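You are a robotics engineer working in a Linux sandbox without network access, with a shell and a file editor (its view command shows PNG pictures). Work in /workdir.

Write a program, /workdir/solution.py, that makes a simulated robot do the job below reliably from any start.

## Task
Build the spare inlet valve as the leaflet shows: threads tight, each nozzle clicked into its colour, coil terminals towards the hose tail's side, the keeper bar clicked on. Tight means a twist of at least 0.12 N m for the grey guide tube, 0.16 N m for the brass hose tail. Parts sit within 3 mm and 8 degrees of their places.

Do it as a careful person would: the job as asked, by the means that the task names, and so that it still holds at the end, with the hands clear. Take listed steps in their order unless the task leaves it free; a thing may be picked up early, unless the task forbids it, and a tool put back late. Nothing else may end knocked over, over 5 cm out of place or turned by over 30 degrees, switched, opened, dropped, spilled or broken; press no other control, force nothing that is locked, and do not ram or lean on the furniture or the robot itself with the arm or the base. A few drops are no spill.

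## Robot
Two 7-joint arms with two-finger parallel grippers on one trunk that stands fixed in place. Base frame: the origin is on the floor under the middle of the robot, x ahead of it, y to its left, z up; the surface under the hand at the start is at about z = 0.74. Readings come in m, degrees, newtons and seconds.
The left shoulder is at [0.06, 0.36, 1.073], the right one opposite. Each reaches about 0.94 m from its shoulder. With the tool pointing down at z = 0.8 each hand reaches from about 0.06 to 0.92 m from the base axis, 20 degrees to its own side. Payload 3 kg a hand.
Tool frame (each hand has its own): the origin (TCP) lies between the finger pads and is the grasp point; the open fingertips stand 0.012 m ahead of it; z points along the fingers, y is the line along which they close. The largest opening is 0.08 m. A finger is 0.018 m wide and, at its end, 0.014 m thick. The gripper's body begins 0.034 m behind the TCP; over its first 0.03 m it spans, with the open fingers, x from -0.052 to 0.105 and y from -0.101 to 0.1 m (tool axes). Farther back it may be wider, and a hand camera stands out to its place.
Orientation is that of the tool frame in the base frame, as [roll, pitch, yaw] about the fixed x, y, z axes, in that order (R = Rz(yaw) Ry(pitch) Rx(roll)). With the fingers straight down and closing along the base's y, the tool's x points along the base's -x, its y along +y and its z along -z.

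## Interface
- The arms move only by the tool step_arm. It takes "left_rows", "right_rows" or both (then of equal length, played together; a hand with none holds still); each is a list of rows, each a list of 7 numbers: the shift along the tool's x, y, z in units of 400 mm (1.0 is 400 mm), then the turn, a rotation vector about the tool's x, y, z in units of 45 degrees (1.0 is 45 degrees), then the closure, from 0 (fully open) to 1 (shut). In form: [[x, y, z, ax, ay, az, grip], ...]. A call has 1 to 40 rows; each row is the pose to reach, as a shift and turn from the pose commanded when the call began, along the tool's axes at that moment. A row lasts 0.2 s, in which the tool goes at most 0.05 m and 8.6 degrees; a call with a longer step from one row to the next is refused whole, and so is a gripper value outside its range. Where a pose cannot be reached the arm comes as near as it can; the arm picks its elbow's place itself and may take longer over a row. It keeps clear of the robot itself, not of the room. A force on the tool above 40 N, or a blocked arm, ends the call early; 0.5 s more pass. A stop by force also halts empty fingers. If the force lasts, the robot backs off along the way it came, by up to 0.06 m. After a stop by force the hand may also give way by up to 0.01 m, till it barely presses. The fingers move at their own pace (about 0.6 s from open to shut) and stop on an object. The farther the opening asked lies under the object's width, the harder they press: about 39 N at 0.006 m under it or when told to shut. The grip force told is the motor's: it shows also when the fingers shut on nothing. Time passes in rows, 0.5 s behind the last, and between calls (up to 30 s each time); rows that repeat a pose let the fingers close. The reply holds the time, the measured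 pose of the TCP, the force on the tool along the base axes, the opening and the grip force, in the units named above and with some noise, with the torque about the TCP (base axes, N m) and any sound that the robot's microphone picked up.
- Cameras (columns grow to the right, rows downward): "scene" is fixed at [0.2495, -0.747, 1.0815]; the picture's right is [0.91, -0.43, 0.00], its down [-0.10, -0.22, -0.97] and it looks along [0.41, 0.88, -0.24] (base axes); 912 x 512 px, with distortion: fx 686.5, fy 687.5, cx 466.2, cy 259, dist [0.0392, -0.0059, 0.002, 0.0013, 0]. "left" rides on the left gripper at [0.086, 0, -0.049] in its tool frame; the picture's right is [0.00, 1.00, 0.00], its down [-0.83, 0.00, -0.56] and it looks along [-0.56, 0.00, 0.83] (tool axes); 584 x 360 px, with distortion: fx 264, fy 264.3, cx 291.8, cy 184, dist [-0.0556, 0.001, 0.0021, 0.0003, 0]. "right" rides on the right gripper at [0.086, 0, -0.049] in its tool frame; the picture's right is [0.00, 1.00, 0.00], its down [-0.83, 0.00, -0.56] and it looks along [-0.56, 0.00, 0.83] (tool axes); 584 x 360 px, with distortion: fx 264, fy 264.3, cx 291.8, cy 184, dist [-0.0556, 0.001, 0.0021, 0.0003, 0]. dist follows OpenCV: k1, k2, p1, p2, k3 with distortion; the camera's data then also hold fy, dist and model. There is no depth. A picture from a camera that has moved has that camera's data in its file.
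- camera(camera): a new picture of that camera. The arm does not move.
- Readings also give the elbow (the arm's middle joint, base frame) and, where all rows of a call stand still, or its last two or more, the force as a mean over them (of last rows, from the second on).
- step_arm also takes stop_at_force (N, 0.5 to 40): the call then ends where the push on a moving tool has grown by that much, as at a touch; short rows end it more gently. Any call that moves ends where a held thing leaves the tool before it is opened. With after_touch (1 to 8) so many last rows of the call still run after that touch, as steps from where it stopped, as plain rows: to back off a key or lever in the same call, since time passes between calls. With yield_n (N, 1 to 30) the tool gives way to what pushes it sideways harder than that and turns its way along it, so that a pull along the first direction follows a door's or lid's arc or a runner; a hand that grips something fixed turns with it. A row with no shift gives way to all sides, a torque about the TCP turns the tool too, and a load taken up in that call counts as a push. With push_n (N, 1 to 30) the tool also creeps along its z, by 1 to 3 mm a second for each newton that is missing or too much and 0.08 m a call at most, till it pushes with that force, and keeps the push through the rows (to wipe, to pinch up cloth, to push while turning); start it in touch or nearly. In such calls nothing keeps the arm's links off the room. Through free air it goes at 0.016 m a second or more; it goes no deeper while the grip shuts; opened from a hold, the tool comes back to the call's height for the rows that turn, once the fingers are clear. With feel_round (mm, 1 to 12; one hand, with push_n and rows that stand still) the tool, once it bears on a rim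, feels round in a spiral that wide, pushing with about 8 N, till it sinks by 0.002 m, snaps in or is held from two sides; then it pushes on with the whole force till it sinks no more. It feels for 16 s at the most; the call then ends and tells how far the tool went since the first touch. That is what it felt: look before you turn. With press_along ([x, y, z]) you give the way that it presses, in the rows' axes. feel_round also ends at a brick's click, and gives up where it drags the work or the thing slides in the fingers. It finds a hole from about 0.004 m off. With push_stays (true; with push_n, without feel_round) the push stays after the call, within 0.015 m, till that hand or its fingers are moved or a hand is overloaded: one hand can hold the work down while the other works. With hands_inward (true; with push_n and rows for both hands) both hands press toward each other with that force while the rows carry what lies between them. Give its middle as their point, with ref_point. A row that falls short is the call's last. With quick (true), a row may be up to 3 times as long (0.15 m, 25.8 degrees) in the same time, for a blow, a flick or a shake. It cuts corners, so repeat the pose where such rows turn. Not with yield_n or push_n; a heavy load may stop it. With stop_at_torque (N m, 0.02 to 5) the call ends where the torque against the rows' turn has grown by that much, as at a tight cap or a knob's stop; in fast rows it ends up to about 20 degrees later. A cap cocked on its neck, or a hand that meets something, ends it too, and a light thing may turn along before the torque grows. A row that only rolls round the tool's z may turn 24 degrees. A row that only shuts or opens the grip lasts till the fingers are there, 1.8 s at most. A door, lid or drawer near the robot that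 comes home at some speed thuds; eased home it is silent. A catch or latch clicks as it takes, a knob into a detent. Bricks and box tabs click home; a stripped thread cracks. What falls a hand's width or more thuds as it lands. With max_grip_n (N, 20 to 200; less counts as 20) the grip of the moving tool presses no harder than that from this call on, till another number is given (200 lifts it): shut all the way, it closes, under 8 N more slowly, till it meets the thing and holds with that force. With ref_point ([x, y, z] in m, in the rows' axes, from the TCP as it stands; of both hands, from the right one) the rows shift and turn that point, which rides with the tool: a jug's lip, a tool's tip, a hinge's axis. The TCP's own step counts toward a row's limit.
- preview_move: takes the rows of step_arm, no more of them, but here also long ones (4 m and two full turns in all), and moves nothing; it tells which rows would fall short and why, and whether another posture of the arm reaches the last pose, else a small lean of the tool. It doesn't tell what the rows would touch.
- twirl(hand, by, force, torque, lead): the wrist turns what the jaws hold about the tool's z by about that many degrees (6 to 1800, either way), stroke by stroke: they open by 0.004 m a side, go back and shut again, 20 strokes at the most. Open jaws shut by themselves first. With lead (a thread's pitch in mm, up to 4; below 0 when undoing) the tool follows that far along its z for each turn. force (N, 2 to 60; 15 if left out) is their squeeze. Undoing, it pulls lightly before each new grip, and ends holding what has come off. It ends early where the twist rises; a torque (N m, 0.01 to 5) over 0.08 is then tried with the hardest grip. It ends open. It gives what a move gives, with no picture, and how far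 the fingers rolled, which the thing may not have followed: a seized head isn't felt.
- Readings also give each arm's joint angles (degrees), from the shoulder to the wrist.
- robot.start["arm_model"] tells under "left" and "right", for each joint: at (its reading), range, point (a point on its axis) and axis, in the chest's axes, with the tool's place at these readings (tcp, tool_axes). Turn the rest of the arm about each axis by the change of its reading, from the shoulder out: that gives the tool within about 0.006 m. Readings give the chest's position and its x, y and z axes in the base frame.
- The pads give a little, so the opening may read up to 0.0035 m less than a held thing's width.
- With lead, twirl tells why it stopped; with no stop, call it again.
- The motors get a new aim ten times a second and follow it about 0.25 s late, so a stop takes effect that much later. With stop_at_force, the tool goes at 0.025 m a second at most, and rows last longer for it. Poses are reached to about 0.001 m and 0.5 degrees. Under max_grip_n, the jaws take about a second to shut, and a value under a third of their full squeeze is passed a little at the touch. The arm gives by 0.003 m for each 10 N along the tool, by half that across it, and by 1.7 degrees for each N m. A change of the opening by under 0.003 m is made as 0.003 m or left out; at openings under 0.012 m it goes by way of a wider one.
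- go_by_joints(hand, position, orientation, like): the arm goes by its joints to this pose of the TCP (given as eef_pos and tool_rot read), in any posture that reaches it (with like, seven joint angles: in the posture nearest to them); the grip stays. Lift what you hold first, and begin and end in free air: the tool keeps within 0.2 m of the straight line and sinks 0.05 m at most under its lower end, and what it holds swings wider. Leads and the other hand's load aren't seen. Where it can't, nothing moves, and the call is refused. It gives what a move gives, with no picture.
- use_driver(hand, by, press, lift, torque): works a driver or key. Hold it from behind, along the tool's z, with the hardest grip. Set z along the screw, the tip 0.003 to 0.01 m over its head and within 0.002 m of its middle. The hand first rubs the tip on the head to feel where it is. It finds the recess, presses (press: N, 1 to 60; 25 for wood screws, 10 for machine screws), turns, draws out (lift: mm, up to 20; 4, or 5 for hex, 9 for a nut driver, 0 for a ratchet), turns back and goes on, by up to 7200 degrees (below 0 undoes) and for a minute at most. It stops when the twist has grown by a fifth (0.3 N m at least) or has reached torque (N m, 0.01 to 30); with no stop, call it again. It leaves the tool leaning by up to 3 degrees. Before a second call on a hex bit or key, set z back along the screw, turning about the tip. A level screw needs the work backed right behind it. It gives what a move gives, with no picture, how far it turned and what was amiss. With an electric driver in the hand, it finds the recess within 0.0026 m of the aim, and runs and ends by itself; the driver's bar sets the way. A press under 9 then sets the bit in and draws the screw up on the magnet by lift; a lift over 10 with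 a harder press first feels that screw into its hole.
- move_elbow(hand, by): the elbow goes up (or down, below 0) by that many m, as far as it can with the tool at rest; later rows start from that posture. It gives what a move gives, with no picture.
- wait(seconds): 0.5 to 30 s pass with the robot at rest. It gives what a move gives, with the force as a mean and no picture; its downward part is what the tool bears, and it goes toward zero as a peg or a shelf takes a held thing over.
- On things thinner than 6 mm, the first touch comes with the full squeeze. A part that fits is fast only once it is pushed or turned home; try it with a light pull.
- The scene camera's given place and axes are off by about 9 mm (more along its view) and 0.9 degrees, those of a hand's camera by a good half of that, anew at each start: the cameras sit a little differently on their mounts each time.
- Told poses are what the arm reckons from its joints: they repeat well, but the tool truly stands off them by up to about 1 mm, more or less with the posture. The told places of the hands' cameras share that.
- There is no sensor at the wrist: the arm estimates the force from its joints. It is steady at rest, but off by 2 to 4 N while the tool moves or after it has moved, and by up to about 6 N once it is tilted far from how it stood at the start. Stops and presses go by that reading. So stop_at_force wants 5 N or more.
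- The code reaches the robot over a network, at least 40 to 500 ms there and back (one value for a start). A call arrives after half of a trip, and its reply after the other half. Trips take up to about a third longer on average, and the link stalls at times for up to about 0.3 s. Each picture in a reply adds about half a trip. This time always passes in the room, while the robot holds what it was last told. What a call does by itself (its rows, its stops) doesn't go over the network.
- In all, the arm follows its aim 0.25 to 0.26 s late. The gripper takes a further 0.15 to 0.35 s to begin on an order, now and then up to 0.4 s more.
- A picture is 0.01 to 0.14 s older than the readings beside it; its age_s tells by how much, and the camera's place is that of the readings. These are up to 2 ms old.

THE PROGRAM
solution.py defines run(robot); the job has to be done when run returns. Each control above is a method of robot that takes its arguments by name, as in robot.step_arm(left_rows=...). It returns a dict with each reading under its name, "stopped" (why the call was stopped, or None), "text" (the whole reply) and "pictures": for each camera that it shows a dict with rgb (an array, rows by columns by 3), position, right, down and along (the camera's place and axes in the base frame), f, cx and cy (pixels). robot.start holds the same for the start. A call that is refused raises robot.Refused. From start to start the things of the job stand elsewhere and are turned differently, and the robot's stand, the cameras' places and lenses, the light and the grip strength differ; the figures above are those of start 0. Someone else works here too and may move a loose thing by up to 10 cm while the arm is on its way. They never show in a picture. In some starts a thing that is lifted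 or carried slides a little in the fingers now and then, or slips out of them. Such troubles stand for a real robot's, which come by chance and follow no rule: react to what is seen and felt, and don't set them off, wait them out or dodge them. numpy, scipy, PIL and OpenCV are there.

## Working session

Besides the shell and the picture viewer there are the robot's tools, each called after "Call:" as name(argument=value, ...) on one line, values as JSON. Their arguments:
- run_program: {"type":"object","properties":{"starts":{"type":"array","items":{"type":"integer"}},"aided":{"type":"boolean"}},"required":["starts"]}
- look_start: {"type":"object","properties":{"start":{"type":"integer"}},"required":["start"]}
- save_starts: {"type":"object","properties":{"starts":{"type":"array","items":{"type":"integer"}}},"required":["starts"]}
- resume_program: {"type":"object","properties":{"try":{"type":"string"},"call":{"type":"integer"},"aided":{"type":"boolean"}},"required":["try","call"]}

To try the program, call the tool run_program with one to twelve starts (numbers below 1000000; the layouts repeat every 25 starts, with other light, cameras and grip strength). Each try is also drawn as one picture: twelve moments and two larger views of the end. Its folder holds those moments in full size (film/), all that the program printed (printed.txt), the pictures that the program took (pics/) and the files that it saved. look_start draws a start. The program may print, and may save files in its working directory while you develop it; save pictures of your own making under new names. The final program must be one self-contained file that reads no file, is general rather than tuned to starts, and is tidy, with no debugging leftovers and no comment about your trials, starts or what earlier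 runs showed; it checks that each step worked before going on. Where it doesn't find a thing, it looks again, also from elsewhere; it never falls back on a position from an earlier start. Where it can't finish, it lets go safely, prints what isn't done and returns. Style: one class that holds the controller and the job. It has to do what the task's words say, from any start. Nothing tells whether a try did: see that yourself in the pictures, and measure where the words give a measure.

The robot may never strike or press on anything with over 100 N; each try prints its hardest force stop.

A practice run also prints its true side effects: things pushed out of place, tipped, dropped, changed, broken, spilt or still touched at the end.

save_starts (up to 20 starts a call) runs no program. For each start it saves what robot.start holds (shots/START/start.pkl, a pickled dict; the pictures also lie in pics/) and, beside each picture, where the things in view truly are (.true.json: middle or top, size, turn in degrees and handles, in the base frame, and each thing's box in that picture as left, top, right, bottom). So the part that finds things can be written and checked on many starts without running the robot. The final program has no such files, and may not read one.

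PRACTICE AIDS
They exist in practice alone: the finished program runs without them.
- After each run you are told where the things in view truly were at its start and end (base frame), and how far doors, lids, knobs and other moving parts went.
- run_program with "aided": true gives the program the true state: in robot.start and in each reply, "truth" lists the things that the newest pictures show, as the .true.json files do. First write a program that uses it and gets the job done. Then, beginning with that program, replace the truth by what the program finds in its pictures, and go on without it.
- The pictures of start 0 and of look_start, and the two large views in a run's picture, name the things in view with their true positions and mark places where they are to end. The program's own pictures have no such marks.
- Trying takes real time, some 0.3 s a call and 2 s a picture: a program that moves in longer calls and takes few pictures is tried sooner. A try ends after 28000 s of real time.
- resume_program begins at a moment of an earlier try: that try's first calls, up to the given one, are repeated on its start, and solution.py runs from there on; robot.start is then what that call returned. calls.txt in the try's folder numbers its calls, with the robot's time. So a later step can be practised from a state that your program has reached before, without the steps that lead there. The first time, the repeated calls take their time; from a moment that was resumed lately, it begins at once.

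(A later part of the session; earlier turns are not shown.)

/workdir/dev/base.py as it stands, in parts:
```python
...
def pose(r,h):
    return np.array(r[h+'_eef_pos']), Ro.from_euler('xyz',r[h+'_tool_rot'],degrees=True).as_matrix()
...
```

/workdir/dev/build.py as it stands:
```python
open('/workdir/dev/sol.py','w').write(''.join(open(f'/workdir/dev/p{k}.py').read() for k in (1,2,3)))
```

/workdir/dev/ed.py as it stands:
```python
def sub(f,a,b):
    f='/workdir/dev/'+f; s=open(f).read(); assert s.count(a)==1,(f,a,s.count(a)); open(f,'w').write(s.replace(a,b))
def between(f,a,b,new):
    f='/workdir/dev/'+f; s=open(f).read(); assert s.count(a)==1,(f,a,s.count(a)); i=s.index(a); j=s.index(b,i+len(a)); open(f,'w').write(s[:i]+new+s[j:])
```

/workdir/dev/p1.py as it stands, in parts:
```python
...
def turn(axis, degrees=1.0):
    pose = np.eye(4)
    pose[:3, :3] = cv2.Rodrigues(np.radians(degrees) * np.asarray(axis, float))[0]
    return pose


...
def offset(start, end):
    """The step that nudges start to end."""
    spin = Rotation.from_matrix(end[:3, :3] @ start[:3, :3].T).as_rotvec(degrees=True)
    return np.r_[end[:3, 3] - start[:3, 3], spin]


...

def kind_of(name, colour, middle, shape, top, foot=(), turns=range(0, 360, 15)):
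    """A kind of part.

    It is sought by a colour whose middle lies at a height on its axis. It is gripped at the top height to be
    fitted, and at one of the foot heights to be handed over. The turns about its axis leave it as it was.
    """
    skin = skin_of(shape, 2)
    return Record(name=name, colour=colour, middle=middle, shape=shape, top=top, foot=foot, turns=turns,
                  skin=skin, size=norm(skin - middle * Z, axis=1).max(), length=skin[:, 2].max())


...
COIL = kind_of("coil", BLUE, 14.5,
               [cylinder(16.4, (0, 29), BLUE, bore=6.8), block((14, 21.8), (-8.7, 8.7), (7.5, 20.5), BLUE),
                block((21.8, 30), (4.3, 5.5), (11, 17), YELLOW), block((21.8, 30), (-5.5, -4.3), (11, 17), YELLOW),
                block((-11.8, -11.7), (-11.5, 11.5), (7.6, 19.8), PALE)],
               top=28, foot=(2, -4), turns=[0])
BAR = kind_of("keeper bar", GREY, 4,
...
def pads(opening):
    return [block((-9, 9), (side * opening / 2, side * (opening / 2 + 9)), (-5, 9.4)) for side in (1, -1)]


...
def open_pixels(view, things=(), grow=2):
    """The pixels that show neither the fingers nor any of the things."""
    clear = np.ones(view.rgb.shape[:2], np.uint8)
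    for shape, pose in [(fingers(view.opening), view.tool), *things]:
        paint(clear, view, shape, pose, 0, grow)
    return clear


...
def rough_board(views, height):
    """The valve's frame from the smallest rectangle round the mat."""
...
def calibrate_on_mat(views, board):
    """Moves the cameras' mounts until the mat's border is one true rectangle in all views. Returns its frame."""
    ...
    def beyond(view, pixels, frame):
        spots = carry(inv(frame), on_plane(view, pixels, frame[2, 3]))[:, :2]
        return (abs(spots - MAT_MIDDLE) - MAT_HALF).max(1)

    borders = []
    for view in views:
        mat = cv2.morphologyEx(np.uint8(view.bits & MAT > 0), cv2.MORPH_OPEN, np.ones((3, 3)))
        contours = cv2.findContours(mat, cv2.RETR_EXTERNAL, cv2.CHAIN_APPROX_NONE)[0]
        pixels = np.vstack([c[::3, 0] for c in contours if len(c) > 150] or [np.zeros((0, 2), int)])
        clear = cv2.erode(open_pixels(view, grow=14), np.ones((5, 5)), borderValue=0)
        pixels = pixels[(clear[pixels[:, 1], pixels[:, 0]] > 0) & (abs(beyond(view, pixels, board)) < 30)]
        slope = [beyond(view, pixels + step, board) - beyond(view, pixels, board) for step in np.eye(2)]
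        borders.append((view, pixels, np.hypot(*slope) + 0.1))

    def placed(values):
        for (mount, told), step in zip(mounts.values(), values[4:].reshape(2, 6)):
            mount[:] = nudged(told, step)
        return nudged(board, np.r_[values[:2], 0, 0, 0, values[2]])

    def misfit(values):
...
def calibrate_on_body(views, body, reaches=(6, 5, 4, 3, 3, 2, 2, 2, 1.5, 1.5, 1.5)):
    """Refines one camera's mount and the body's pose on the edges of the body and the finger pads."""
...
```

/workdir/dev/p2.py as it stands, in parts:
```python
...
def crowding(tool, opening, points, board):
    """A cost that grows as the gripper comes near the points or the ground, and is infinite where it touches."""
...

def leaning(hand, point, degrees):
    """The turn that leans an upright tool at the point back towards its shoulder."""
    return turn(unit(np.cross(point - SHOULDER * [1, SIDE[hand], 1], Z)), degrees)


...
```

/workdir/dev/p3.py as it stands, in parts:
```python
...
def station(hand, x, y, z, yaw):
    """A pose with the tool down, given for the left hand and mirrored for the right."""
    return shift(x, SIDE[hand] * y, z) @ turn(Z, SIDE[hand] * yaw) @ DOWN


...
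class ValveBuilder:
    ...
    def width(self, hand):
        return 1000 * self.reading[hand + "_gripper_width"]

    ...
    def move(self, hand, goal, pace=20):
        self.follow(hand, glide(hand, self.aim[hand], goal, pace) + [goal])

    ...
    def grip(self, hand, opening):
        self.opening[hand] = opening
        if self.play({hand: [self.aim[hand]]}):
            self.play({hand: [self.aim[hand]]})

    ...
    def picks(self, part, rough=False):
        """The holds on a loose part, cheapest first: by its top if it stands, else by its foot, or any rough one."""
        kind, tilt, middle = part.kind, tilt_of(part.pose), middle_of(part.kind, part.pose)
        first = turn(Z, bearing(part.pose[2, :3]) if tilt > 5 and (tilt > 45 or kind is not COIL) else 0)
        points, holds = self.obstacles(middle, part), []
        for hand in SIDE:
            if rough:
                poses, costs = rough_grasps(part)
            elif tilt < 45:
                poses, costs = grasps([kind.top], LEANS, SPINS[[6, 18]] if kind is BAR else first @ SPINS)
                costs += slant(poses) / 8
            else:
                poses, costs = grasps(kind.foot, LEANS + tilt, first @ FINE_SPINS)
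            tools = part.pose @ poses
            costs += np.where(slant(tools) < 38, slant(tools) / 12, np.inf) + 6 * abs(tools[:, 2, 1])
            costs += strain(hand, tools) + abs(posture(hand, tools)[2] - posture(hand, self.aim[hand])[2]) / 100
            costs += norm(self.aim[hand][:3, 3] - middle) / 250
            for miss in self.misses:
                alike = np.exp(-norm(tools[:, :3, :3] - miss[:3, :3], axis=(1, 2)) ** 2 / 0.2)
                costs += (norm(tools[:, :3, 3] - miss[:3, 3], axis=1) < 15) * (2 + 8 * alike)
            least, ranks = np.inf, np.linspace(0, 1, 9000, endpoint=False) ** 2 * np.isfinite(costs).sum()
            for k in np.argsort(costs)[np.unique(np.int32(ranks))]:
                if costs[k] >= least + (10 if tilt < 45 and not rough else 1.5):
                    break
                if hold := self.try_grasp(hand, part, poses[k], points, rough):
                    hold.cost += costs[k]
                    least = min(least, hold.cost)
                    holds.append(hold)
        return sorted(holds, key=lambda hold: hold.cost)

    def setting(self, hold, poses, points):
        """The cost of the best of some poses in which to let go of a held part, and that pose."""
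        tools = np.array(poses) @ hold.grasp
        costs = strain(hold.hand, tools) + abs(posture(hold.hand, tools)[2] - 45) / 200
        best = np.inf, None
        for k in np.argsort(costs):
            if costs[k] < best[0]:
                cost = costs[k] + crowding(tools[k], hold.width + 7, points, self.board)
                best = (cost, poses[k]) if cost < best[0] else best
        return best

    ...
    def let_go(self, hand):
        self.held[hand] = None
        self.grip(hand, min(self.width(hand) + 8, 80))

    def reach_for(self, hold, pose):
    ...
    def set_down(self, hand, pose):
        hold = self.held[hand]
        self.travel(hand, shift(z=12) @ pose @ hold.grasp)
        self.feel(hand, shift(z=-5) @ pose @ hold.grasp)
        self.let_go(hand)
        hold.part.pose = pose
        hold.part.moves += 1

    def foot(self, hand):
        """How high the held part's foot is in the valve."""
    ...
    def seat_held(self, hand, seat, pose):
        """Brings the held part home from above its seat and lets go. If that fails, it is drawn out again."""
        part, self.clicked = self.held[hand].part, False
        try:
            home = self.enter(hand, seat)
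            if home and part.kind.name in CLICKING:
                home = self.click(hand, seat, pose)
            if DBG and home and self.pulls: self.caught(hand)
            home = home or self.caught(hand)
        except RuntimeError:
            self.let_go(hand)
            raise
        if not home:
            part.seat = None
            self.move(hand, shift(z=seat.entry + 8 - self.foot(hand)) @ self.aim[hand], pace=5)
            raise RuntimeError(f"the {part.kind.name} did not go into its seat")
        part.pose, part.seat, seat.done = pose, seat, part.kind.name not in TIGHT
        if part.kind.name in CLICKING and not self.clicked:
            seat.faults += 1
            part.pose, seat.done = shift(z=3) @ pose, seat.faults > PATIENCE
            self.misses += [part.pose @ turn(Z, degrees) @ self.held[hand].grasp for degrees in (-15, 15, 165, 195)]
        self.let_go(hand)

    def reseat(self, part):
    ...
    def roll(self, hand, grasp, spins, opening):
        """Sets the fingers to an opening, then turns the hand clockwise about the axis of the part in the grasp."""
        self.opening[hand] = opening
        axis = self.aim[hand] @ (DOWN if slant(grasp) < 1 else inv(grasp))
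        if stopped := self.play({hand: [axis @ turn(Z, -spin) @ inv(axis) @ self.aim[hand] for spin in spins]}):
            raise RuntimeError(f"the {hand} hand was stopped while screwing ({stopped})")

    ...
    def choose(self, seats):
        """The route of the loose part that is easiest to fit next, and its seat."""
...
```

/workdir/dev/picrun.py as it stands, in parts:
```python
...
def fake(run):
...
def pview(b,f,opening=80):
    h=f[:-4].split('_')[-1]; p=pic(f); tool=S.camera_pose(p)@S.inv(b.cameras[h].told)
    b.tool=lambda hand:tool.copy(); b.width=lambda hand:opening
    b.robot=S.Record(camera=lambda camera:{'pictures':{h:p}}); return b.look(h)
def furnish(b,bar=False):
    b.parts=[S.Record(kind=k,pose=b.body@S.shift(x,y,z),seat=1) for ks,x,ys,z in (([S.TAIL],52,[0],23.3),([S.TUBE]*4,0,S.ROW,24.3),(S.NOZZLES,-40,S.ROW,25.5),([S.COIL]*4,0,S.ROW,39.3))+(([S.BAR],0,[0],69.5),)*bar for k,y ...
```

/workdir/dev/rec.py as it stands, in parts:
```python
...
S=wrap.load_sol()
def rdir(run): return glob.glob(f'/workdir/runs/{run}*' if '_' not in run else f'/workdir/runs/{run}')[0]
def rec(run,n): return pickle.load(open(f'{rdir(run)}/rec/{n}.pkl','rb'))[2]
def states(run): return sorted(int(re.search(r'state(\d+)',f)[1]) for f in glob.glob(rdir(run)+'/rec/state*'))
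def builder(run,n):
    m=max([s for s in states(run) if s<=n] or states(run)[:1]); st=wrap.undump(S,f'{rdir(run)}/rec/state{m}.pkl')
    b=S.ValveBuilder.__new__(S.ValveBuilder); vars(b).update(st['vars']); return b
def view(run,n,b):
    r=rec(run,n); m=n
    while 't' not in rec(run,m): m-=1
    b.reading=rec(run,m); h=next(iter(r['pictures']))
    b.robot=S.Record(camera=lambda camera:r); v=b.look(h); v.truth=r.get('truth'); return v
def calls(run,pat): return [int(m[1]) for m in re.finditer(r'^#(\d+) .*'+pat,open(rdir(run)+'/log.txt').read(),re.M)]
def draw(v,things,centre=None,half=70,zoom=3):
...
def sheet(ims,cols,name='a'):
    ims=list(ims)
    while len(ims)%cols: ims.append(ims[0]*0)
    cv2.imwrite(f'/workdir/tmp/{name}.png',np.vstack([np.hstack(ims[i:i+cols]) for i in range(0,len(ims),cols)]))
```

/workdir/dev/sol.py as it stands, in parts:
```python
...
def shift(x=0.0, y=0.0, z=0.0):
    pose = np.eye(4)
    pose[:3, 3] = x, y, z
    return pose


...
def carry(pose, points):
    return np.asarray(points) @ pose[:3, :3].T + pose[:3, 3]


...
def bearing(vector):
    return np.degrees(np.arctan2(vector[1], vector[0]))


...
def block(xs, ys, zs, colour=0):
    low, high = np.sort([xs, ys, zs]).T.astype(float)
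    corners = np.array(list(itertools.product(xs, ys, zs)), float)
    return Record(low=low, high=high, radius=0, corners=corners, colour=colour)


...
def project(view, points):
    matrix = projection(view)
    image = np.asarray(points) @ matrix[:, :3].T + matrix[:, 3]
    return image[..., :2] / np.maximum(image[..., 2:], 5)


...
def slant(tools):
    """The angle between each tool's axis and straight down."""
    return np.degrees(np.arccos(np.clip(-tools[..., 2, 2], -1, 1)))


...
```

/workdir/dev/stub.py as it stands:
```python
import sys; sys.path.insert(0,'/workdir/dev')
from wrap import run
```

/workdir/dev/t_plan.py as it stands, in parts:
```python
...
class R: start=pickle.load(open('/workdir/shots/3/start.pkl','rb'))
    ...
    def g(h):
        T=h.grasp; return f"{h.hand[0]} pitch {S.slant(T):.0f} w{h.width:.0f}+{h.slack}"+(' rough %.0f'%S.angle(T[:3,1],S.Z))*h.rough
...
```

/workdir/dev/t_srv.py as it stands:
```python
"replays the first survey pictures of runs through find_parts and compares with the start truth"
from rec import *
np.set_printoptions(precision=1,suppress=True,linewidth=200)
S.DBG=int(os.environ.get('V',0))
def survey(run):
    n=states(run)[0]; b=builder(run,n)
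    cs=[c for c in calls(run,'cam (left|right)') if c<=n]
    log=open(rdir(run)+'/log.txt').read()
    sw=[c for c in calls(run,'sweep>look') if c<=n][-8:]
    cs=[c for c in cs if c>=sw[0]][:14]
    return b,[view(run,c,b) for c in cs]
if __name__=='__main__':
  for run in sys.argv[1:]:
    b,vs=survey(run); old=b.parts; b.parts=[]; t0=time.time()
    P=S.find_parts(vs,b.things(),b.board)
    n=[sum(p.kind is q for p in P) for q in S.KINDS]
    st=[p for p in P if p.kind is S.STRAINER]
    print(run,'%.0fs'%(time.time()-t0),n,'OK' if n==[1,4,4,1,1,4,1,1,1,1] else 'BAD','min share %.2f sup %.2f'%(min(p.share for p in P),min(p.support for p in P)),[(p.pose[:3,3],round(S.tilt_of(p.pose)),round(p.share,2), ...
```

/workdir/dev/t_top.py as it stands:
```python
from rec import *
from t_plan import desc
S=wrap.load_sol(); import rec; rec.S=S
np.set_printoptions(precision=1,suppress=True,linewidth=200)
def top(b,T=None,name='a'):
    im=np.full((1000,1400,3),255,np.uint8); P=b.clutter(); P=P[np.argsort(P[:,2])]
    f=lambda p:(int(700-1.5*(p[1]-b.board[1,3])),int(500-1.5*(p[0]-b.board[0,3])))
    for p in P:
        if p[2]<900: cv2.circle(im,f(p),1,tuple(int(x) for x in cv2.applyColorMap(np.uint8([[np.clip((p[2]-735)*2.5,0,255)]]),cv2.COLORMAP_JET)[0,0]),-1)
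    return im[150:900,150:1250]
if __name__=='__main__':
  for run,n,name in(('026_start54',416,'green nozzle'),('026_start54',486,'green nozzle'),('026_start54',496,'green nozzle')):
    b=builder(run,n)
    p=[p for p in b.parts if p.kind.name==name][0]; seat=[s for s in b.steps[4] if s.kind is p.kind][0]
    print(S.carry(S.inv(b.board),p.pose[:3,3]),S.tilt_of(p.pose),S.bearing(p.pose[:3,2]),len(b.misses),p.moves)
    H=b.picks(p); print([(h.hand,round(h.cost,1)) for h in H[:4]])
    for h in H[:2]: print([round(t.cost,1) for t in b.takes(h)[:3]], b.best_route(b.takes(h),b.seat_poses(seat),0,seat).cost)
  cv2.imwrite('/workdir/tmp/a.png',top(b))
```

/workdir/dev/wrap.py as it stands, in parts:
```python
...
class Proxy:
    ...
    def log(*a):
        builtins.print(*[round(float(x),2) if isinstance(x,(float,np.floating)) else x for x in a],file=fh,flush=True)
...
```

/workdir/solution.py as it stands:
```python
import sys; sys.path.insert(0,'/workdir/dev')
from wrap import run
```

```bash
cd /workdir; cp dev/stub.py solution.py; cd dev; cat > t_x.py <<'EOF'
from rec import *
from scipy.spatial.transform import Rotation as Ro
rows=[]
for d in sorted(glob.glob('/workdir/runs/02[04-9]_*/log.txt')):
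    run=d.split('/')[-2]; L=open(d).read().split('\n')
    if not any(l.startswith('coil [') for l in L): continue
    b=builder(run,states(run)[-1]); cur={}; inside=False; k=0
    for i,l in enumerate(L):
        if l.startswith('=== advance'): inside='coil' in l
        if inside and l.startswith('foot'):
            n=int(re.match(r'#(\d+)',L[i-1])[1]); r=rec(run,n); h='left' if ' L[' in L[i-1] else 'right'
            T=S.shift(*1000*np.array(r[h+'_eef_pos'])); T[:3,:3]=Ro.from_euler('xyz',r[h+'_tool_rot'],degrees=True).as_matrix()
            T=S.inv(b.body)@T; cur[int(np.argmin(abs(np.array(S.ROW)-T[1,3])))]=(S.bearing(T[:3,1])%180,float(S.slant(T)),r[h+'_gripper_width']*1000,r[h+'_finger_force'],n)
        if l.startswith('coil ['):
            pass
    # reviews: order of coils is that of b.parts
    cur={}; order=None
    for i,l in enumerate(L):
        if l.startswith('=== advance'): inside='coil' in l
        if inside and l.startswith('foot'):
            n=int(re.match(r'#(\d+)',L[i-1])[1]); r=rec(run,n); h='left' if ' L[' in L[i-1] else 'right'
            T=S.shift(*1000*np.array(r[h+'_eef_pos'])); T[:3,:3]=Ro.from_euler('xyz',r[h+'_tool_rot'],degrees=True).as_matrix()
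            T=S.inv(b.body)@T; cur[min(S.ROW,key=lambda y:abs(y-T[1,3]))]=(S.bearing(T[:3,1])%180,float(S.slant(T)),r[h+'_gripper_width']*1000,r[h+'_finger_force'],n)
        if l.startswith('coil ['):
            nxt=[s for s in states(run) if s>max([c[4] for c in cur.values()] or [0])]
            order=[p.seat.y for p in builder(run,nxt[0] if nxt else 9999).parts if p.kind is S.COIL and p.seat]
            y=order[k%4] if len(order)==4 else None; k+=1
            if y in cur: rows.append((*cur.pop(y),float(l[6:].split(']')[0].split()[-1]),run))
R=np.array([r[:6] for r in rows]); print(len(R))
for az in sorted(set(np.round(R[:,0]/5)*5)):
    m=np.round(R[:,0]/5)*5==az; print(az,m.sum(),' '.join('%.1f/%.0f'%(r[2],r[5]) for r in R[m][np.argsort(R[m][:,2])]))
EOF
python t_x.py
```

```text
102
60.0 46 32.5/1 32.5/-0 32.5/0 32.5/-1 32.5/-0 32.5/-1 32.5/2 32.6/-1 32.6/-0 32.6/-1 32.6/2 32.6/2 32.6/-4 32.6/1 32.6/-0 32.6/-2 32.6/-1 32.6/2 32.7/-4 32.7/5 32.7/-0 32.7/-1 32.7/-1 32.7/1 32.7/1 32.7/-1 32.7/-0 32.7/-7 32.7/0 32.7/1 32.7/0 32.7/1 32.7/1 32.8/1 32.8/-4 32.8/1 32.8/-2 32.8/-0 32.8/0 32.8/1 32.8/1 32.8/1 32.8/-0 32.8/1 32.8/0 32.8/-0
75.0 2 31.9/-0 32.0/1
105.0 3 31.7/0 31.9/-4 32.0/-0
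120.0 51 32.4/-7 32.5/-1 32.5/1 32.5/0 32.5/-1 32.5/-1 32.5/-4 32.5/-7 32.5/1 32.5/4 32.5/-1 32.6/1 32.6/0 32.6/-3 32.6/-2 32.6/-0 32.6/-0 32.6/-1 32.6/-1 32.7/-1 32.7/-2 32.7/-2 32.7/1 32.7/0 32.7/1 32.7/0 32.7/-2 32.7/1 32.7/0 32.7/1 32.7/1 32.7/-1 32.7/0 32.8/-1 32.8/1 32.8/-2 32.8/0 32.8/0 32.8/-2 32.8/1 32.8/0 32.8/0 32.8/0 32.8/1 32.8/-1 32.8/0 32.8/-0 32.8/-1 32.8/1 32.9/-2 33.0/-1
```

```bash
cd /workdir/dev; python - <<'EOF'
from ed import *
sub('p1.py','''def kind_of(name, colour, middle, shape, top, foot=(), turns=range(0, 360, 15)):''','''def kind_of(name, colour, middle, shape, top, foot=(), turns=range(0, 360, 15), release=8):''')
sub('p1.py','''The turns about its axis leave it as it was.
''','''The turns about its axis leave it as it was.
    To let go of it, the fingers open by the release.
''')
sub('p1.py','''                  skin=skin, size=norm(skin - middle * Z, axis=1).max(), length=skin[:, 2].max())''','''                  release=release, skin=skin, size=norm(skin - middle * Z, axis=1).max(), length=skin[:, 2].max())''')
sub('p1.py','''top=28, foot=(2, -4), turns=[0])''','''top=28, foot=(2, -4), turns=[0], release=5)''')
sub('p2.py','''def leaning(hand''','''def off_flats(poses):
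    """From 0 for a grasp that closes on two of a coil's twelve flats to 1 for one on its edges, where it may roll."""
    return np.cos(6 * np.arctan2(poses[:, 1, 1], poses[:, 0, 1])) ** 2


def leaning(hand''')
sub('p3.py','''                costs += slant(poses) / 8
''','''                costs += slant(poses) / 8 + 8 * off_flats(poses) * (kind is COIL)
''')
sub('p3.py','''        best = np.inf, None
        for k in np.argsort(costs):
            if costs[k] < best[0]:
                cost = costs[k] + crowding(tools[k], hold.width + 7, points, self.board)''','''        best, opening = (np.inf, None), hold.width + hold.part.kind.release - 1
        for k in np.argsort(costs):
            if costs[k] < best[0]:
                cost = costs[k] + crowding(tools[k], opening, points, self.board)''')
sub('p3.py','''        self.held[hand] = None
        self.grip(hand, min(self.width(hand) + 8, 80))
''','''        hold, self.held[hand] = self.held[hand], None
        self.grip(hand, min(self.width(hand) + (hold.part.kind.release if hold else 8), 80))

    def leave(self, hand):
        """Lets go, and lifts the fingers clear of the part's neighbours before they open any wider."""
        self.let_go(hand)
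        self.move(hand, shift(z=16) @ self.aim[hand], pace=8)
''')
sub('p3.py','''        self.let_go(hand)
        hold.part.pose = pose
        hold.part.moves += 1
''','''        hold.part.pose = pose
        hold.part.moves += 1
        self.leave(hand)
''')
sub('p3.py','''for degrees in (-15, 15, 165, 195)]
        self.let_go(hand)
''','''for degrees in (-15, 15, 165, 195)]
        self.leave(hand)
''')
EOF
cat > t_x.py <<'EOF'
from t_top import *
for run in('026_start36','026_start60','027_start80','025_start53','024_start15','029_start23','029_start43','027_start61'):
    log=open(rdir(run)+'/log.txt').read(); out=[]
    for n in [int(m) for m in re.findall(r'=== advance coil state(\d+)',log)][:6]:
            b=builder(run,n)
            seats=[s for s in b.steps[5] if not s.done]
            try:
                r,_=b.choose(seats); g=r.hold.grasp
                out.append('%4.1f az%4d l%2d %s'%(r.cost,round(S.bearing(g[:3,1])),S.slant(g),'seat' if r.seat else 'side'))
            except Exception as e: out.append(str(e))
    print(run,' | '.join(out),flush=True)
from picrun import *
run='028_start23'; b=fake(run); furnish(b)
v=pview(b,rdir(run)+'/pics/675_left.png'); b.aim={'left':v.tool,'right':S.station('right',480,470,960,0)}
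p=b.parts[-3]; nom=p.pose.copy()
for yaw in (25,15,8,4,-8,-15):
    p.pose=nom@S.turn(S.Z,yaw)
    H=b.picks(p); print(yaw,[(h.hand,float(round(h.cost,1)),round(S.bearing(h.grasp[:3,1])),h.slack) for h in H[:4]])
EOF
python t_x.py
cat > t_y.py <<'EOF'
from t_srv import *
run='029_start39'; good=builder(run,120); b=builder(run,26)
print({h:S.offset(good.cameras[h].told,good.cameras[h].mount) for h in S.SIDE})
for c in b.cameras.values(): c.mount[:]=c.told
cs=calls(run,'cam (left|right)')[:14]; vs=[view(run,c,b) for c in cs]
B=S.calibrate_on_mat(vs[:8],S.rough_board(vs[:8],751)); print(S.offset(good.board,B))
for h in S.SIDE:
    c=b.cameras[h]; print(h,S.offset(good.cameras[h].mount,c.mount)); own=[v for v in vs if v.hand==h][-4:]
    Bb,s=S.calibrate_on_body(own,B); print('  ',S.offset(good.cameras[h].mount,c.mount),S.offset(good.board,Bb),s)
    if h=='left': sheet([draw(v,[(S.BODY,Bb),(S.pads(80),v.tool)],zoom=1.5) for v in own],2)
EOF
python t_y.py
```

```text
026_start36  5.8 az -75 l10 seat |  8.7 az 105 l 4 seat |  6.4 az  75 l 0 seat |  5.1 az  75 l 0 seat |  5.3 az  75 l 0 seat | 11.5 az-105 l 0 seat
026_start60  4.7 az 105 l 4 seat |  3.3 az  75 l 4 seat |  5.8 az 105 l 0 seat |  6.9 az  75 l 0 seat | 10.8 az -61 l 0 side |  5.2 az -75 l 0 seat
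027_start80  5.2 az  75 l 4 seat |  9.0 az -75 l 5 seat |  5.3 az 105 l 0 seat |  5.5 az-105 l 0 seat | no coil was found
025_start53  4.4 az -75 l 0 seat |  6.2 az  75 l14 seat |  6.0 az 105 l 0 seat |  9.4 az  75 l 0 seat | 11.1 az  75 l 0 seat |  5.7 az  75 l 0 seat
024_start15  4.4 az 105 l 4 seat |  5.5 az  75 l 0 seat |  5.9 az 105 l 0 seat | 12.8 az -55 l 4 side |  6.5 az-105 l 4 seat
029_start23  7.1 az  75 l10 seat |  5.4 az  75 l 0 seat |  5.4 az  75 l 0 seat | 11.6 az 121 l 0 side |  4.7 az 105 l 0 seat |  4.5 az  75 l 0 seat
029_start43  6.3 az  75 l 4 seat |  6.3 az -75 l 0 seat |  8.0 az-105 l 0 seat | 14.2 az -23 l89 side |  5.1 az -75 l 0 seat
027_start61  5.6 az -75 l10 seat | 11.1 az  75 l 0 seat | 11.3 az  75 l10 seat | 11.3 az-105 l 0 seat
25 [('left', 0.9, 105, 10), ('left', 1.9, 105, 10), ('left', 2.2, 105, 10), ('left', 2.4, -75, 10)]
15 [('left', 3.1, 105, 10), ('left', 4.8, -75, 10), ('right', 4.9, 105, 10), ('left', 5.3, 105, 10)]
8 [('left', 6.2, 105, 5), ('left', 6.3, 75, 5), ('left', 7.3, 75, 5), ('left', 7.3, 75, 5)]
4 [('left', 5.9, 105, 5), ('left', 7.0, 75, 5), ('left', 7.7, -75, 5), ('right', 7.8, 105, 5)]
-8 [('left', 6.1, 105, 5), ('left', 6.7, 75, 5), ('left', 7.1, 105, 5), ('left', 7.2, 105, 5)]
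-15 [('left', 3.6, 75, 10), ('right', 5.7, -105, 10), ('left', 5.7, 105, 5), ('left', 5.8, 75, 10)]
{'left': array([-3. ,  0.2,  4.8, -0.1, -0.2,  0.2]), 'right': array([ 0.1,  1.5,  5.5, -0.2, -0.3, -0.3])}
[ 1.  -1.2  0.2  0.  -0.  -0.3]
left [ -2.7  -7.2 -13.3  -0.7   1.2  -0.3]
   [ -4.2  -8.6 -14.3  -0.6   1.8  -1.5] [ 0.9 -1.   2.1  0.  -0.   0.3] 0.23260550663529403
right [ 0.4 -0.3  0.3 -0.  -0.3  0.1]
   [-0.1  0.2 -0.1 -0.1  0.1  0.2] [ 0.3 -0.8 -0.1 -0.   0.  -0.2] 0.46612327424476185
```

View /workdir/tmp/a.png

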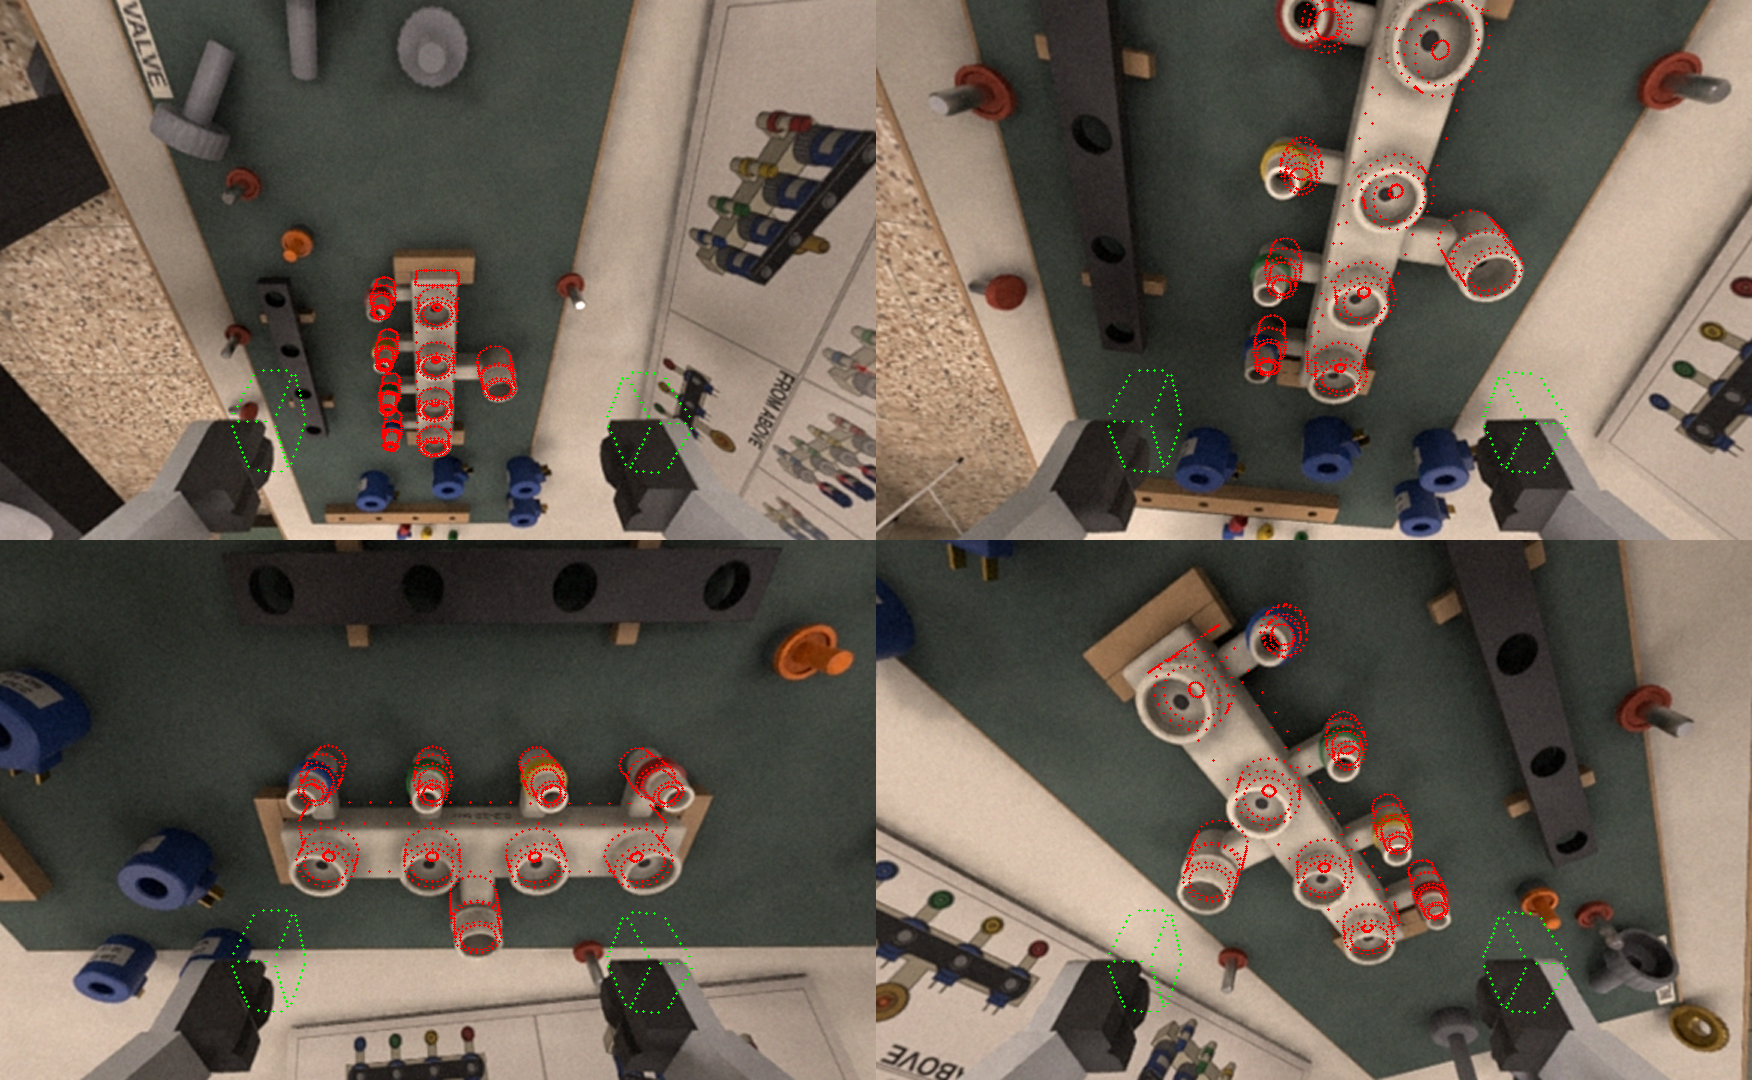

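```bash
cd /workdir/dev; cat > t_y.py <<'EOF'
from t_srv import *
run='029_start39'; good=builder(run,120); b=builder(run,26)
for h,c in b.cameras.items(): c.mount[:]=good.cameras[h].mount; print(c.white)
cs=calls(run,'cam (left|right)')[:8]; vs=[view(run,c,b) for c in cs]; ims=[]
for v in vs[::2]:
    im=np.clip(v.rgb*1.3,0,255).astype(np.uint8)[...,::-1].copy(); m=v.bits&S.MAT>0
    im[m]=im[m]*.5+np.array([0,0,120]); ims.append(im)
sheet(ims,2)
v=vs[4]; sm=np.log(np.maximum(cv2.GaussianBlur(v.rgb,(0,0),.7)/v.white,0)+.04)
pts=S.carry(good.board,[(x,y,0) for x in range(-150,95,4) for y in range(-300,300,4)])
for v in vs:
    px=S.project(v,pts); ok=((px>2)&(px<[580,356])).all(1); c,r=np.int32(px[ok]).T; sm=np.log(np.maximum(cv2.GaussianBlur(v.rgb,(0,0),.7)/v.white,0)+.04)[r,c]
    print(v.hand,np.percentile(sm[:,0]-sm[:,1],[10,30,50,70]).round(2).tolist(),np.percentile(sm[:,2]-sm[:,1],[10,50,90]).round(2).tolist(),(v.bits[r,c]&S.MAT>0).mean().round(2))
EOF
python t_y.py
```

```text
[177.1 159.  143.5]
[171.2 144.8 125.2]
left [-0.17, -0.15, -0.14, -0.06] [-0.05, -0.01, 0.03] 0.64
right [-0.17, -0.15, -0.13, -0.09] [-0.1, -0.02, 0.03] 0.62
left [-0.17, -0.16, -0.15, -0.14] [-0.04, -0.02, 0.01] 0.84
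right [-0.17, -0.15, -0.14, -0.09] [-0.08, -0.02, 0.02] 0.62
left [-0.16, -0.15, -0.13, -0.04] [-0.06, -0.02, 0.03] 0.59
right [-0.17, -0.15, -0.13, -0.02] [-0.14, -0.02, 0.03] 0.52
left [-0.17, -0.15, -0.14, -0.08] [-0.1, -0.01, 0.06] 0.6
right [-0.17, -0.15, -0.13, -0.08] [-0.07, -0.02, 0.03] 0.62
```

View /workdir/tmp/a.png

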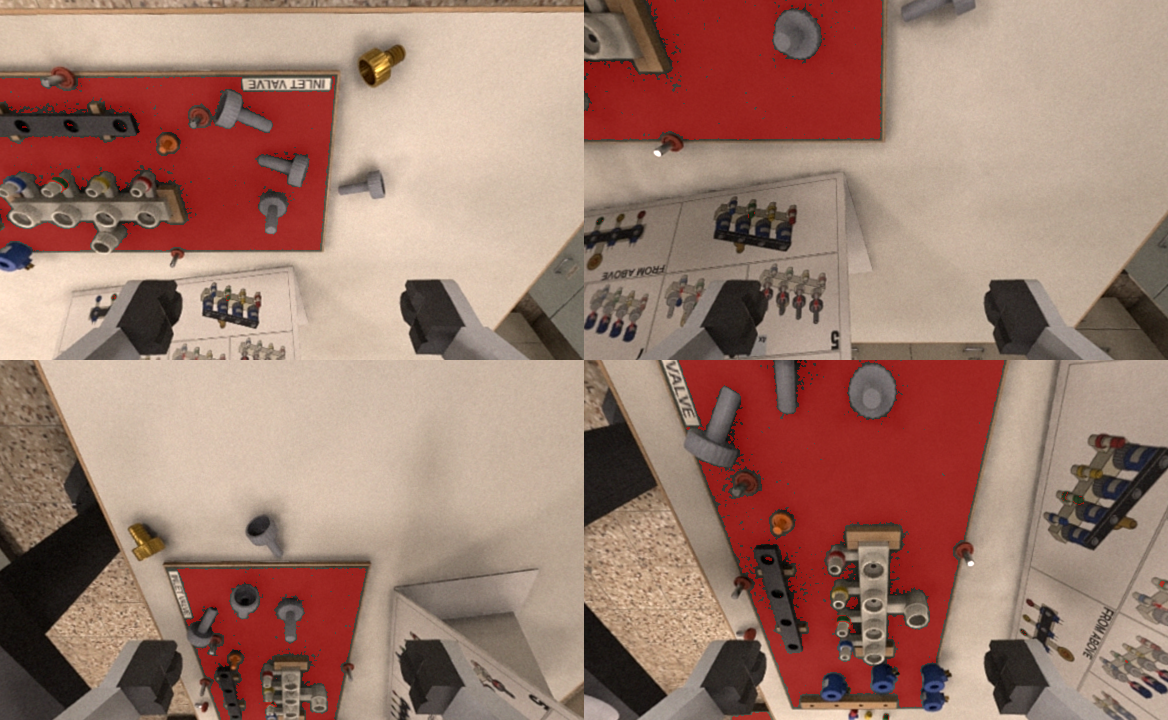

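```bash
cd /workdir/dev; cat > t_y.py <<'EOF'
from t_srv import *
run='029_start39'; good=builder(run,120); b=builder(run,26); S.DBG=1
for h,c in b.cameras.items(): c.mount[:]=c.told
cs=calls(run,'cam (left|right)')[:8]; vs=[view(run,c,b) for c in cs]; ims=[]
R=S.rough_board(vs,751); print('rough',S.offset(good.board,R))
B=S.calibrate_on_mat(vs,R)
for v in vs[::2]:
    ims.append(draw(v,[([S.block((-161,101),(-306.3,306.3),(-.1,0))],B)],zoom=1.5))
for h,c in b.cameras.items(): c.mount[:]=good.cameras[h].mount
B=S.calibrate_on_mat(vs,good.board); print(S.offset(good.board,B),{h:S.offset(good.cameras[h].mount,c.mount) for h,c in b.cameras.items()})
sheet(ims,2)
EOF
python t_y.py
```

```text
rough [ 0.6 -1.9  0.2  0.  -0.   0.3]
[1431, 1431]
[1435, 1435]
[ 1.  -1.2  0.   0.   0.  -0.3] {'left': array([ -2.8,  -7.2, -13.1,  -0.7,   1.2,  -0.4]), 'right': array([ 0.4, -0.4,  0.4, -0. , -0.3,  0.1])}
```

View /workdir/tmp/a.png

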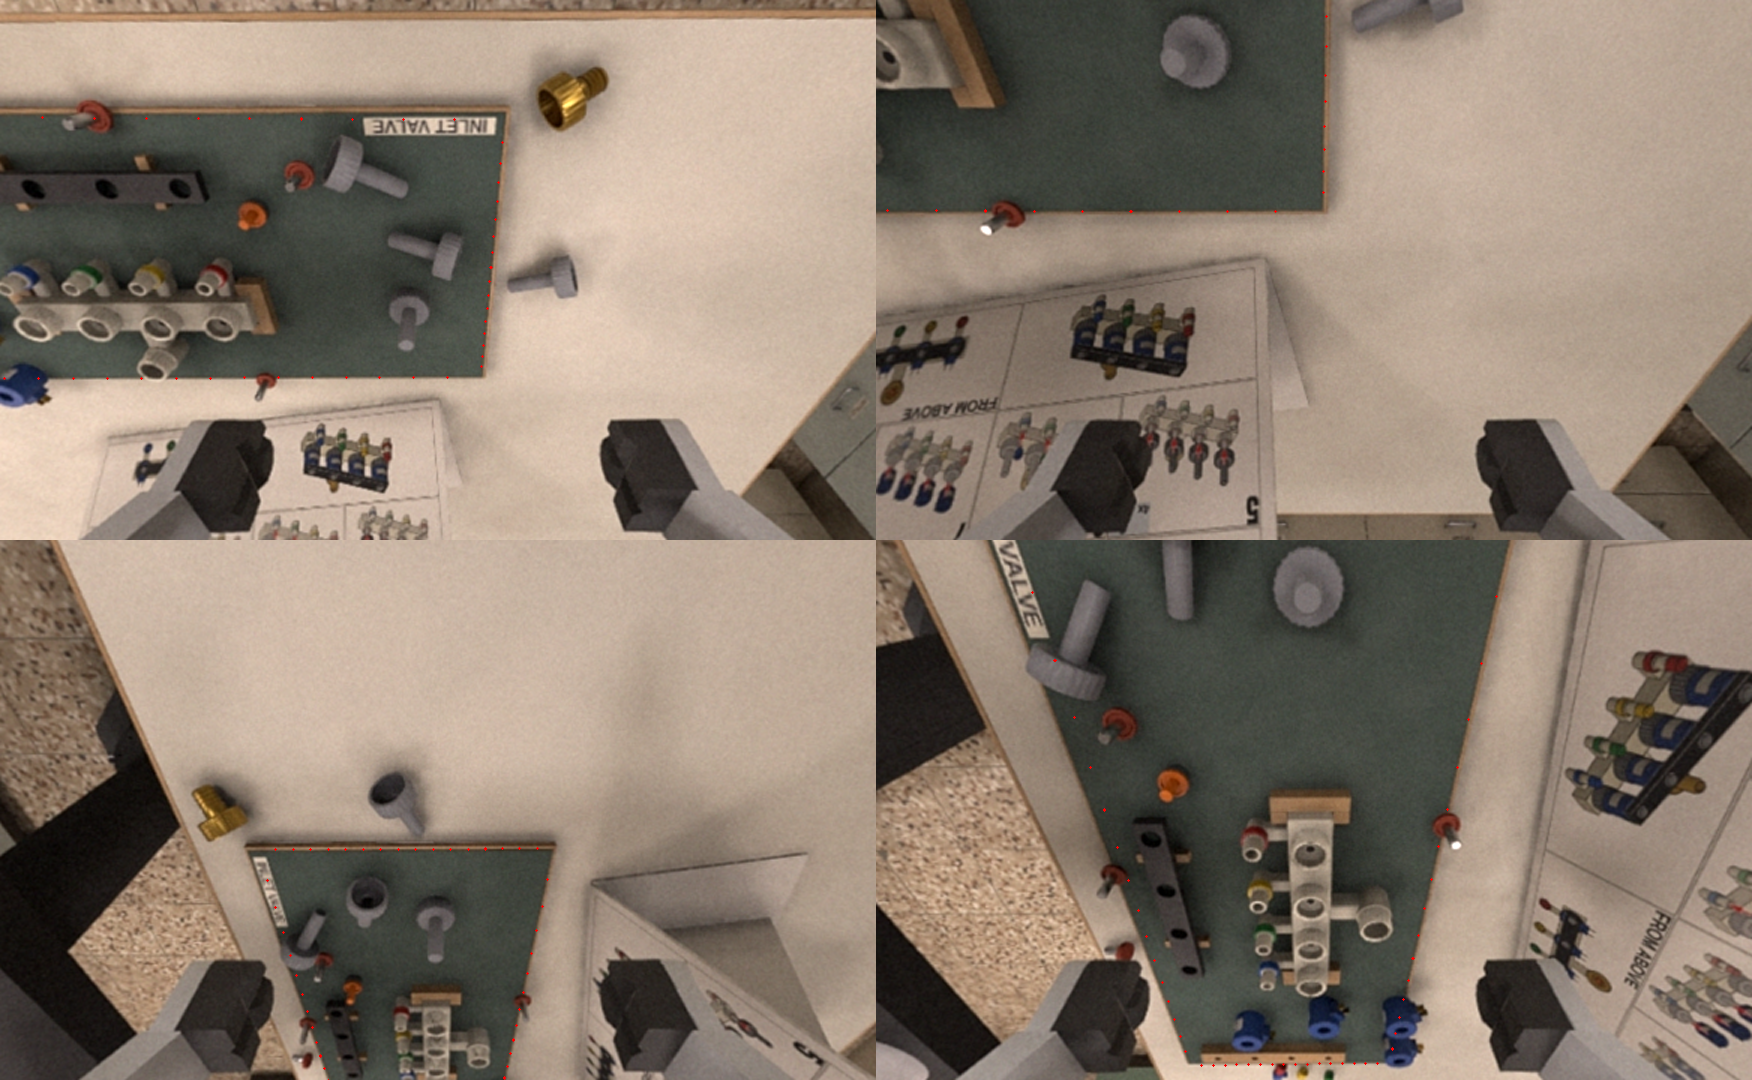

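```bash
cd /workdir/dev; cat > t_cal2.py <<'EOF'
from t_srv import *
S.DBG=0
for run in sys.argv[1:]:
    st=states(run); b=builder(run,st[0]); good=builder(run,st[-1])
    if not hasattr(good,'board') or good.board is None: continue
    for c in b.cameras.values(): c.mount[:]=c.told
    cs=calls(run,'cam (left|right)')[:14]
    vs=[view(run,c,b) for c in cs]; t0=time.time()
    B=S.calibrate_on_mat(vs[:8],S.rough_board(vs[:8],751)); print(run[4:],'%.1f'%S.norm(S.offset(good.board,B)[:2]),end=' ')
    for h in S.SIDE:
        c=b.cameras[h]; d=S.offset(good.cameras[h].mount,c.mount)
        Bb,s=S.calibrate_on_body([v for v in vs if v.hand==h][-4:],B); print('| %.1f %.1f'%(S.norm(d[:3]),S.norm(d[3:])),'> %.1f %.2f'%(S.norm(S.offset(good.cameras[h].mount,c.mount)),s),end=' ')
    print(flush=True)
EOF
R=$(cd ../runs; ls -d 02[4-79]_* | while read r; do [ -d $r/rec ] && echo $r; done); python t_cal2.py $R > ../tmp/cal_old.txt 2>&1 &
sleep 8; python - <<'EOF'
from ed import *
sub('p1.py','''        pixels = np.vstack([c[::3, 0] for c in contours if len(c) > 150] or [np.zeros((0, 2), int)])
        clear = cv2.erode(open_pixels(view, grow=14), np.ones((5, 5)), borderValue=0)
        pixels = pixels[(clear[pixels[:, 1], pixels[:, 0]] > 0) & (abs(beyond(view, pixels, board)) < 30)]
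''','''        pixels = np.vstack([c[::3, 0] for c in contours if len(c) > 150] or [np.zeros((0, 2), np.int32)])
        pixels = pixels[beyond(view, pixels, board) < 30]
        if not len(pixels):
            continue
        rim = cv2.polylines(np.zeros_like(mat), [cv2.convexHull(pixels)], True, 1, 4)
        rim &= cv2.erode(open_pixels(view, grow=14), np.ones((5, 5)), borderValue=0)
        pixels = pixels[(rim[pixels[:, 1], pixels[:, 0]] > 0) & (beyond(view, pixels, board) > -30)]
''')
EOF
python t_cal2.py $R > ../tmp/cal_new.txt 2>&1; wait; paste ../tmp/cal_old.txt <(cut -d' ' -f2- ../tmp/cal_new.txt)
```

```text
start15 0.5 | 1.6 0.2 > 0.0 0.45 | 1.9 0.4 > 0.0 0.56 	0.5 | 1.5 0.2 > 0.0 0.45 | 1.8 0.3 > 0.0 0.56 
start16 0.2 | 1.1 0.3 > 0.0 0.54 | 1.1 0.1 > 0.0 0.56 	0.2 | 1.1 0.3 > 0.0 0.54 | 1.1 0.1 > 0.0 0.56 
start17 0.2 | 1.1 0.2 > 0.0 0.53 | 1.2 0.2 > 0.0 0.51 	0.2 | 1.1 0.2 > 0.0 0.53 | 1.3 0.2 > 0.0 0.51 
start37 0.2 | 0.9 0.2 > 0.0 0.52 | 1.2 0.3 > 0.0 0.54 	0.2 | 0.9 0.2 > 0.0 0.52 | 1.1 0.3 > 0.0 0.54 
start56 0.6 | 0.7 0.1 > 0.0 0.52 | 0.6 0.2 > 0.0 0.55 	0.5 | 0.7 0.1 > 0.0 0.52 | 0.4 0.1 > 0.0 0.55 
start58 0.3 | 1.6 0.2 > 0.0 0.55 | 1.8 0.4 > 0.0 0.55 	0.3 | 1.8 0.2 > 0.0 0.55 | 1.8 0.4 > 0.0 0.55 
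start32 0.2 | 0.4 0.3 > 0.0 0.56 | 0.8 0.2 > 0.0 0.56 	0.3 | 0.3 0.3 > 0.0 0.56 | 0.8 0.2 > 0.0 0.56 
start41 0.4 | 1.0 0.1 > 0.0 0.54 | 1.6 0.3 > 0.0 0.54 	0.4 | 0.9 0.1 > 0.0 0.54 | 1.5 0.3 > 0.0 0.54 
start50 0.0 | 0.8 0.2 > 0.0 0.54 | 0.6 0.2 > 0.0 0.55 	0.0 | 0.7 0.2 > 0.0 0.54 | 0.6 0.2 > 0.0 0.55 
start51 0.3 | 1.5 0.2 > 0.0 0.55 | 0.7 0.1 > 0.0 0.55 	0.3 | 1.6 0.2 > 0.0 0.55 | 0.6 0.1 > 0.0 0.55 
start52 0.6 | 0.6 0.2 > 0.0 0.54 | 2.1 0.4 > 0.0 0.44 	0.7 | 0.6 0.2 > 0.0 0.54 | 2.3 0.4 > 0.0 0.44 
start53 0.5 | 1.1 0.3 > 0.0 0.57 | 1.5 0.2 > 0.0 0.54 	0.5 | 1.1 0.3 > 0.0 0.57 | 1.6 0.3 > 0.0 0.54 
start34 0.3 | 0.7 0.3 > 0.0 0.47 | 0.9 0.1 > 0.0 0.54 	0.3 | 0.6 0.3 > 0.0 0.47 | 0.8 0.1 > 0.0 0.54 
start36 0.3 | 1.8 0.2 > 0.0 0.54 | 0.9 0.2 > 0.0 0.54 	0.3 | 1.7 0.2 > 0.0 0.54 | 1.0 0.2 > 0.0 0.54 
start54 0.8 | 0.7 0.2 > 0.0 0.50 | 2.8 0.3 > 0.0 0.51 	0.8 | 0.8 0.2 > 0.0 0.50 | 2.7 0.3 > 0.0 0.51 
start55 0.9 | 2.4 0.3 > 0.0 0.56 | 1.7 0.3 > 0.0 0.53 	0.9 | 2.5 0.3 > 0.0 0.56 | 1.6 0.3 > 0.0 0.53 
start60 0.7 | 1.4 0.6 > 0.0 0.52 | 1.7 0.3 > 0.0 0.54 	0.7 | 1.6 0.6 > 0.0 0.52 | 1.6 0.3 > 0.0 0.54 
start77 0.6 | 0.5 0.1 > 0.0 0.54 | 1.8 0.3 > 0.0 0.54 	0.5 | 0.5 0.1 > 0.0 0.54 | 1.7 0.3 > 0.0 0.55 
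start57 0.5 | 1.7 0.2 > 0.0 0.48 | 1.1 0.2 > 0.0 0.57 	0.5 | 1.8 0.2 > 0.0 0.48 | 1.1 0.2 > 0.0 0.57 
start59 0.3 | 1.1 0.2 > 0.0 0.52 | 1.7 0.3 > 0.0 0.47 	0.2 | 0.8 0.2 > 0.0 0.53 | 1.7 0.3 > 0.0 0.47 
start61 0.4 | 0.7 0.1 > 0.0 0.50 | 1.4 0.1 > 0.0 0.48 	0.4 | 0.7 0.1 > 0.0 0.50 | 1.5 0.1 > 0.0 0.48 
start62 0.7 | 0.5 0.2 > 0.0 0.53 | 1.5 0.3 > 0.0 0.53 	0.6 | 0.5 0.2 > 0.0 0.53 | 1.5 0.3 > 0.0 0.53 
start79 0.2 | 1.2 0.3 > 0.0 0.54 | 0.8 0.3 > 0.0 0.52 	0.2 | 1.1 0.3 > 0.0 0.54 | 0.9 0.3 > 0.0 0.52 
start80 0.4 | 0.6 0.1 > 0.0 0.55 | 1.8 0.2 > 0.0 0.55 	0.4 | 0.7 0.1 > 0.0 0.55 | 1.8 0.2 > 0.0 0.55 
start23 0.5 | 1.7 0.3 > 0.0 0.54 | 1.3 0.2 > 0.0 0.52 	0.5 | 1.7 0.3 > 0.0 0.54 | 1.2 0.2 > 0.0 0.52 
start38 0.4 | 1.7 0.2 > 0.0 0.50 | 0.5 0.3 > 0.0 0.57 	0.4 | 1.6 0.2 > 0.0 0.50 | 0.5 0.3 > 0.0 0.57 
start39 1.6 | 15.3 1.4 > 17.3 0.23 | 0.6 0.3 > 0.3 0.47 	0.5 | 2.1 0.3 > 0.4 0.51 | 2.8 0.3 > 1.7 0.46 
start43 0.2 | 0.5 0.3 > 0.0 0.55 | 0.4 0.2 > 0.0 0.54 	0.2 | 0.4 0.2 > 0.0 0.55 | 0.3 0.2 > 0.0 0.54 
start48 0.7 | 1.5 0.4 > 0.0 0.46 | 1.9 0.3 > 0.0 0.55 	0.7 | 1.6 0.4 > 0.0 0.45 | 1.9 0.3 > 0.0 0.55 
```

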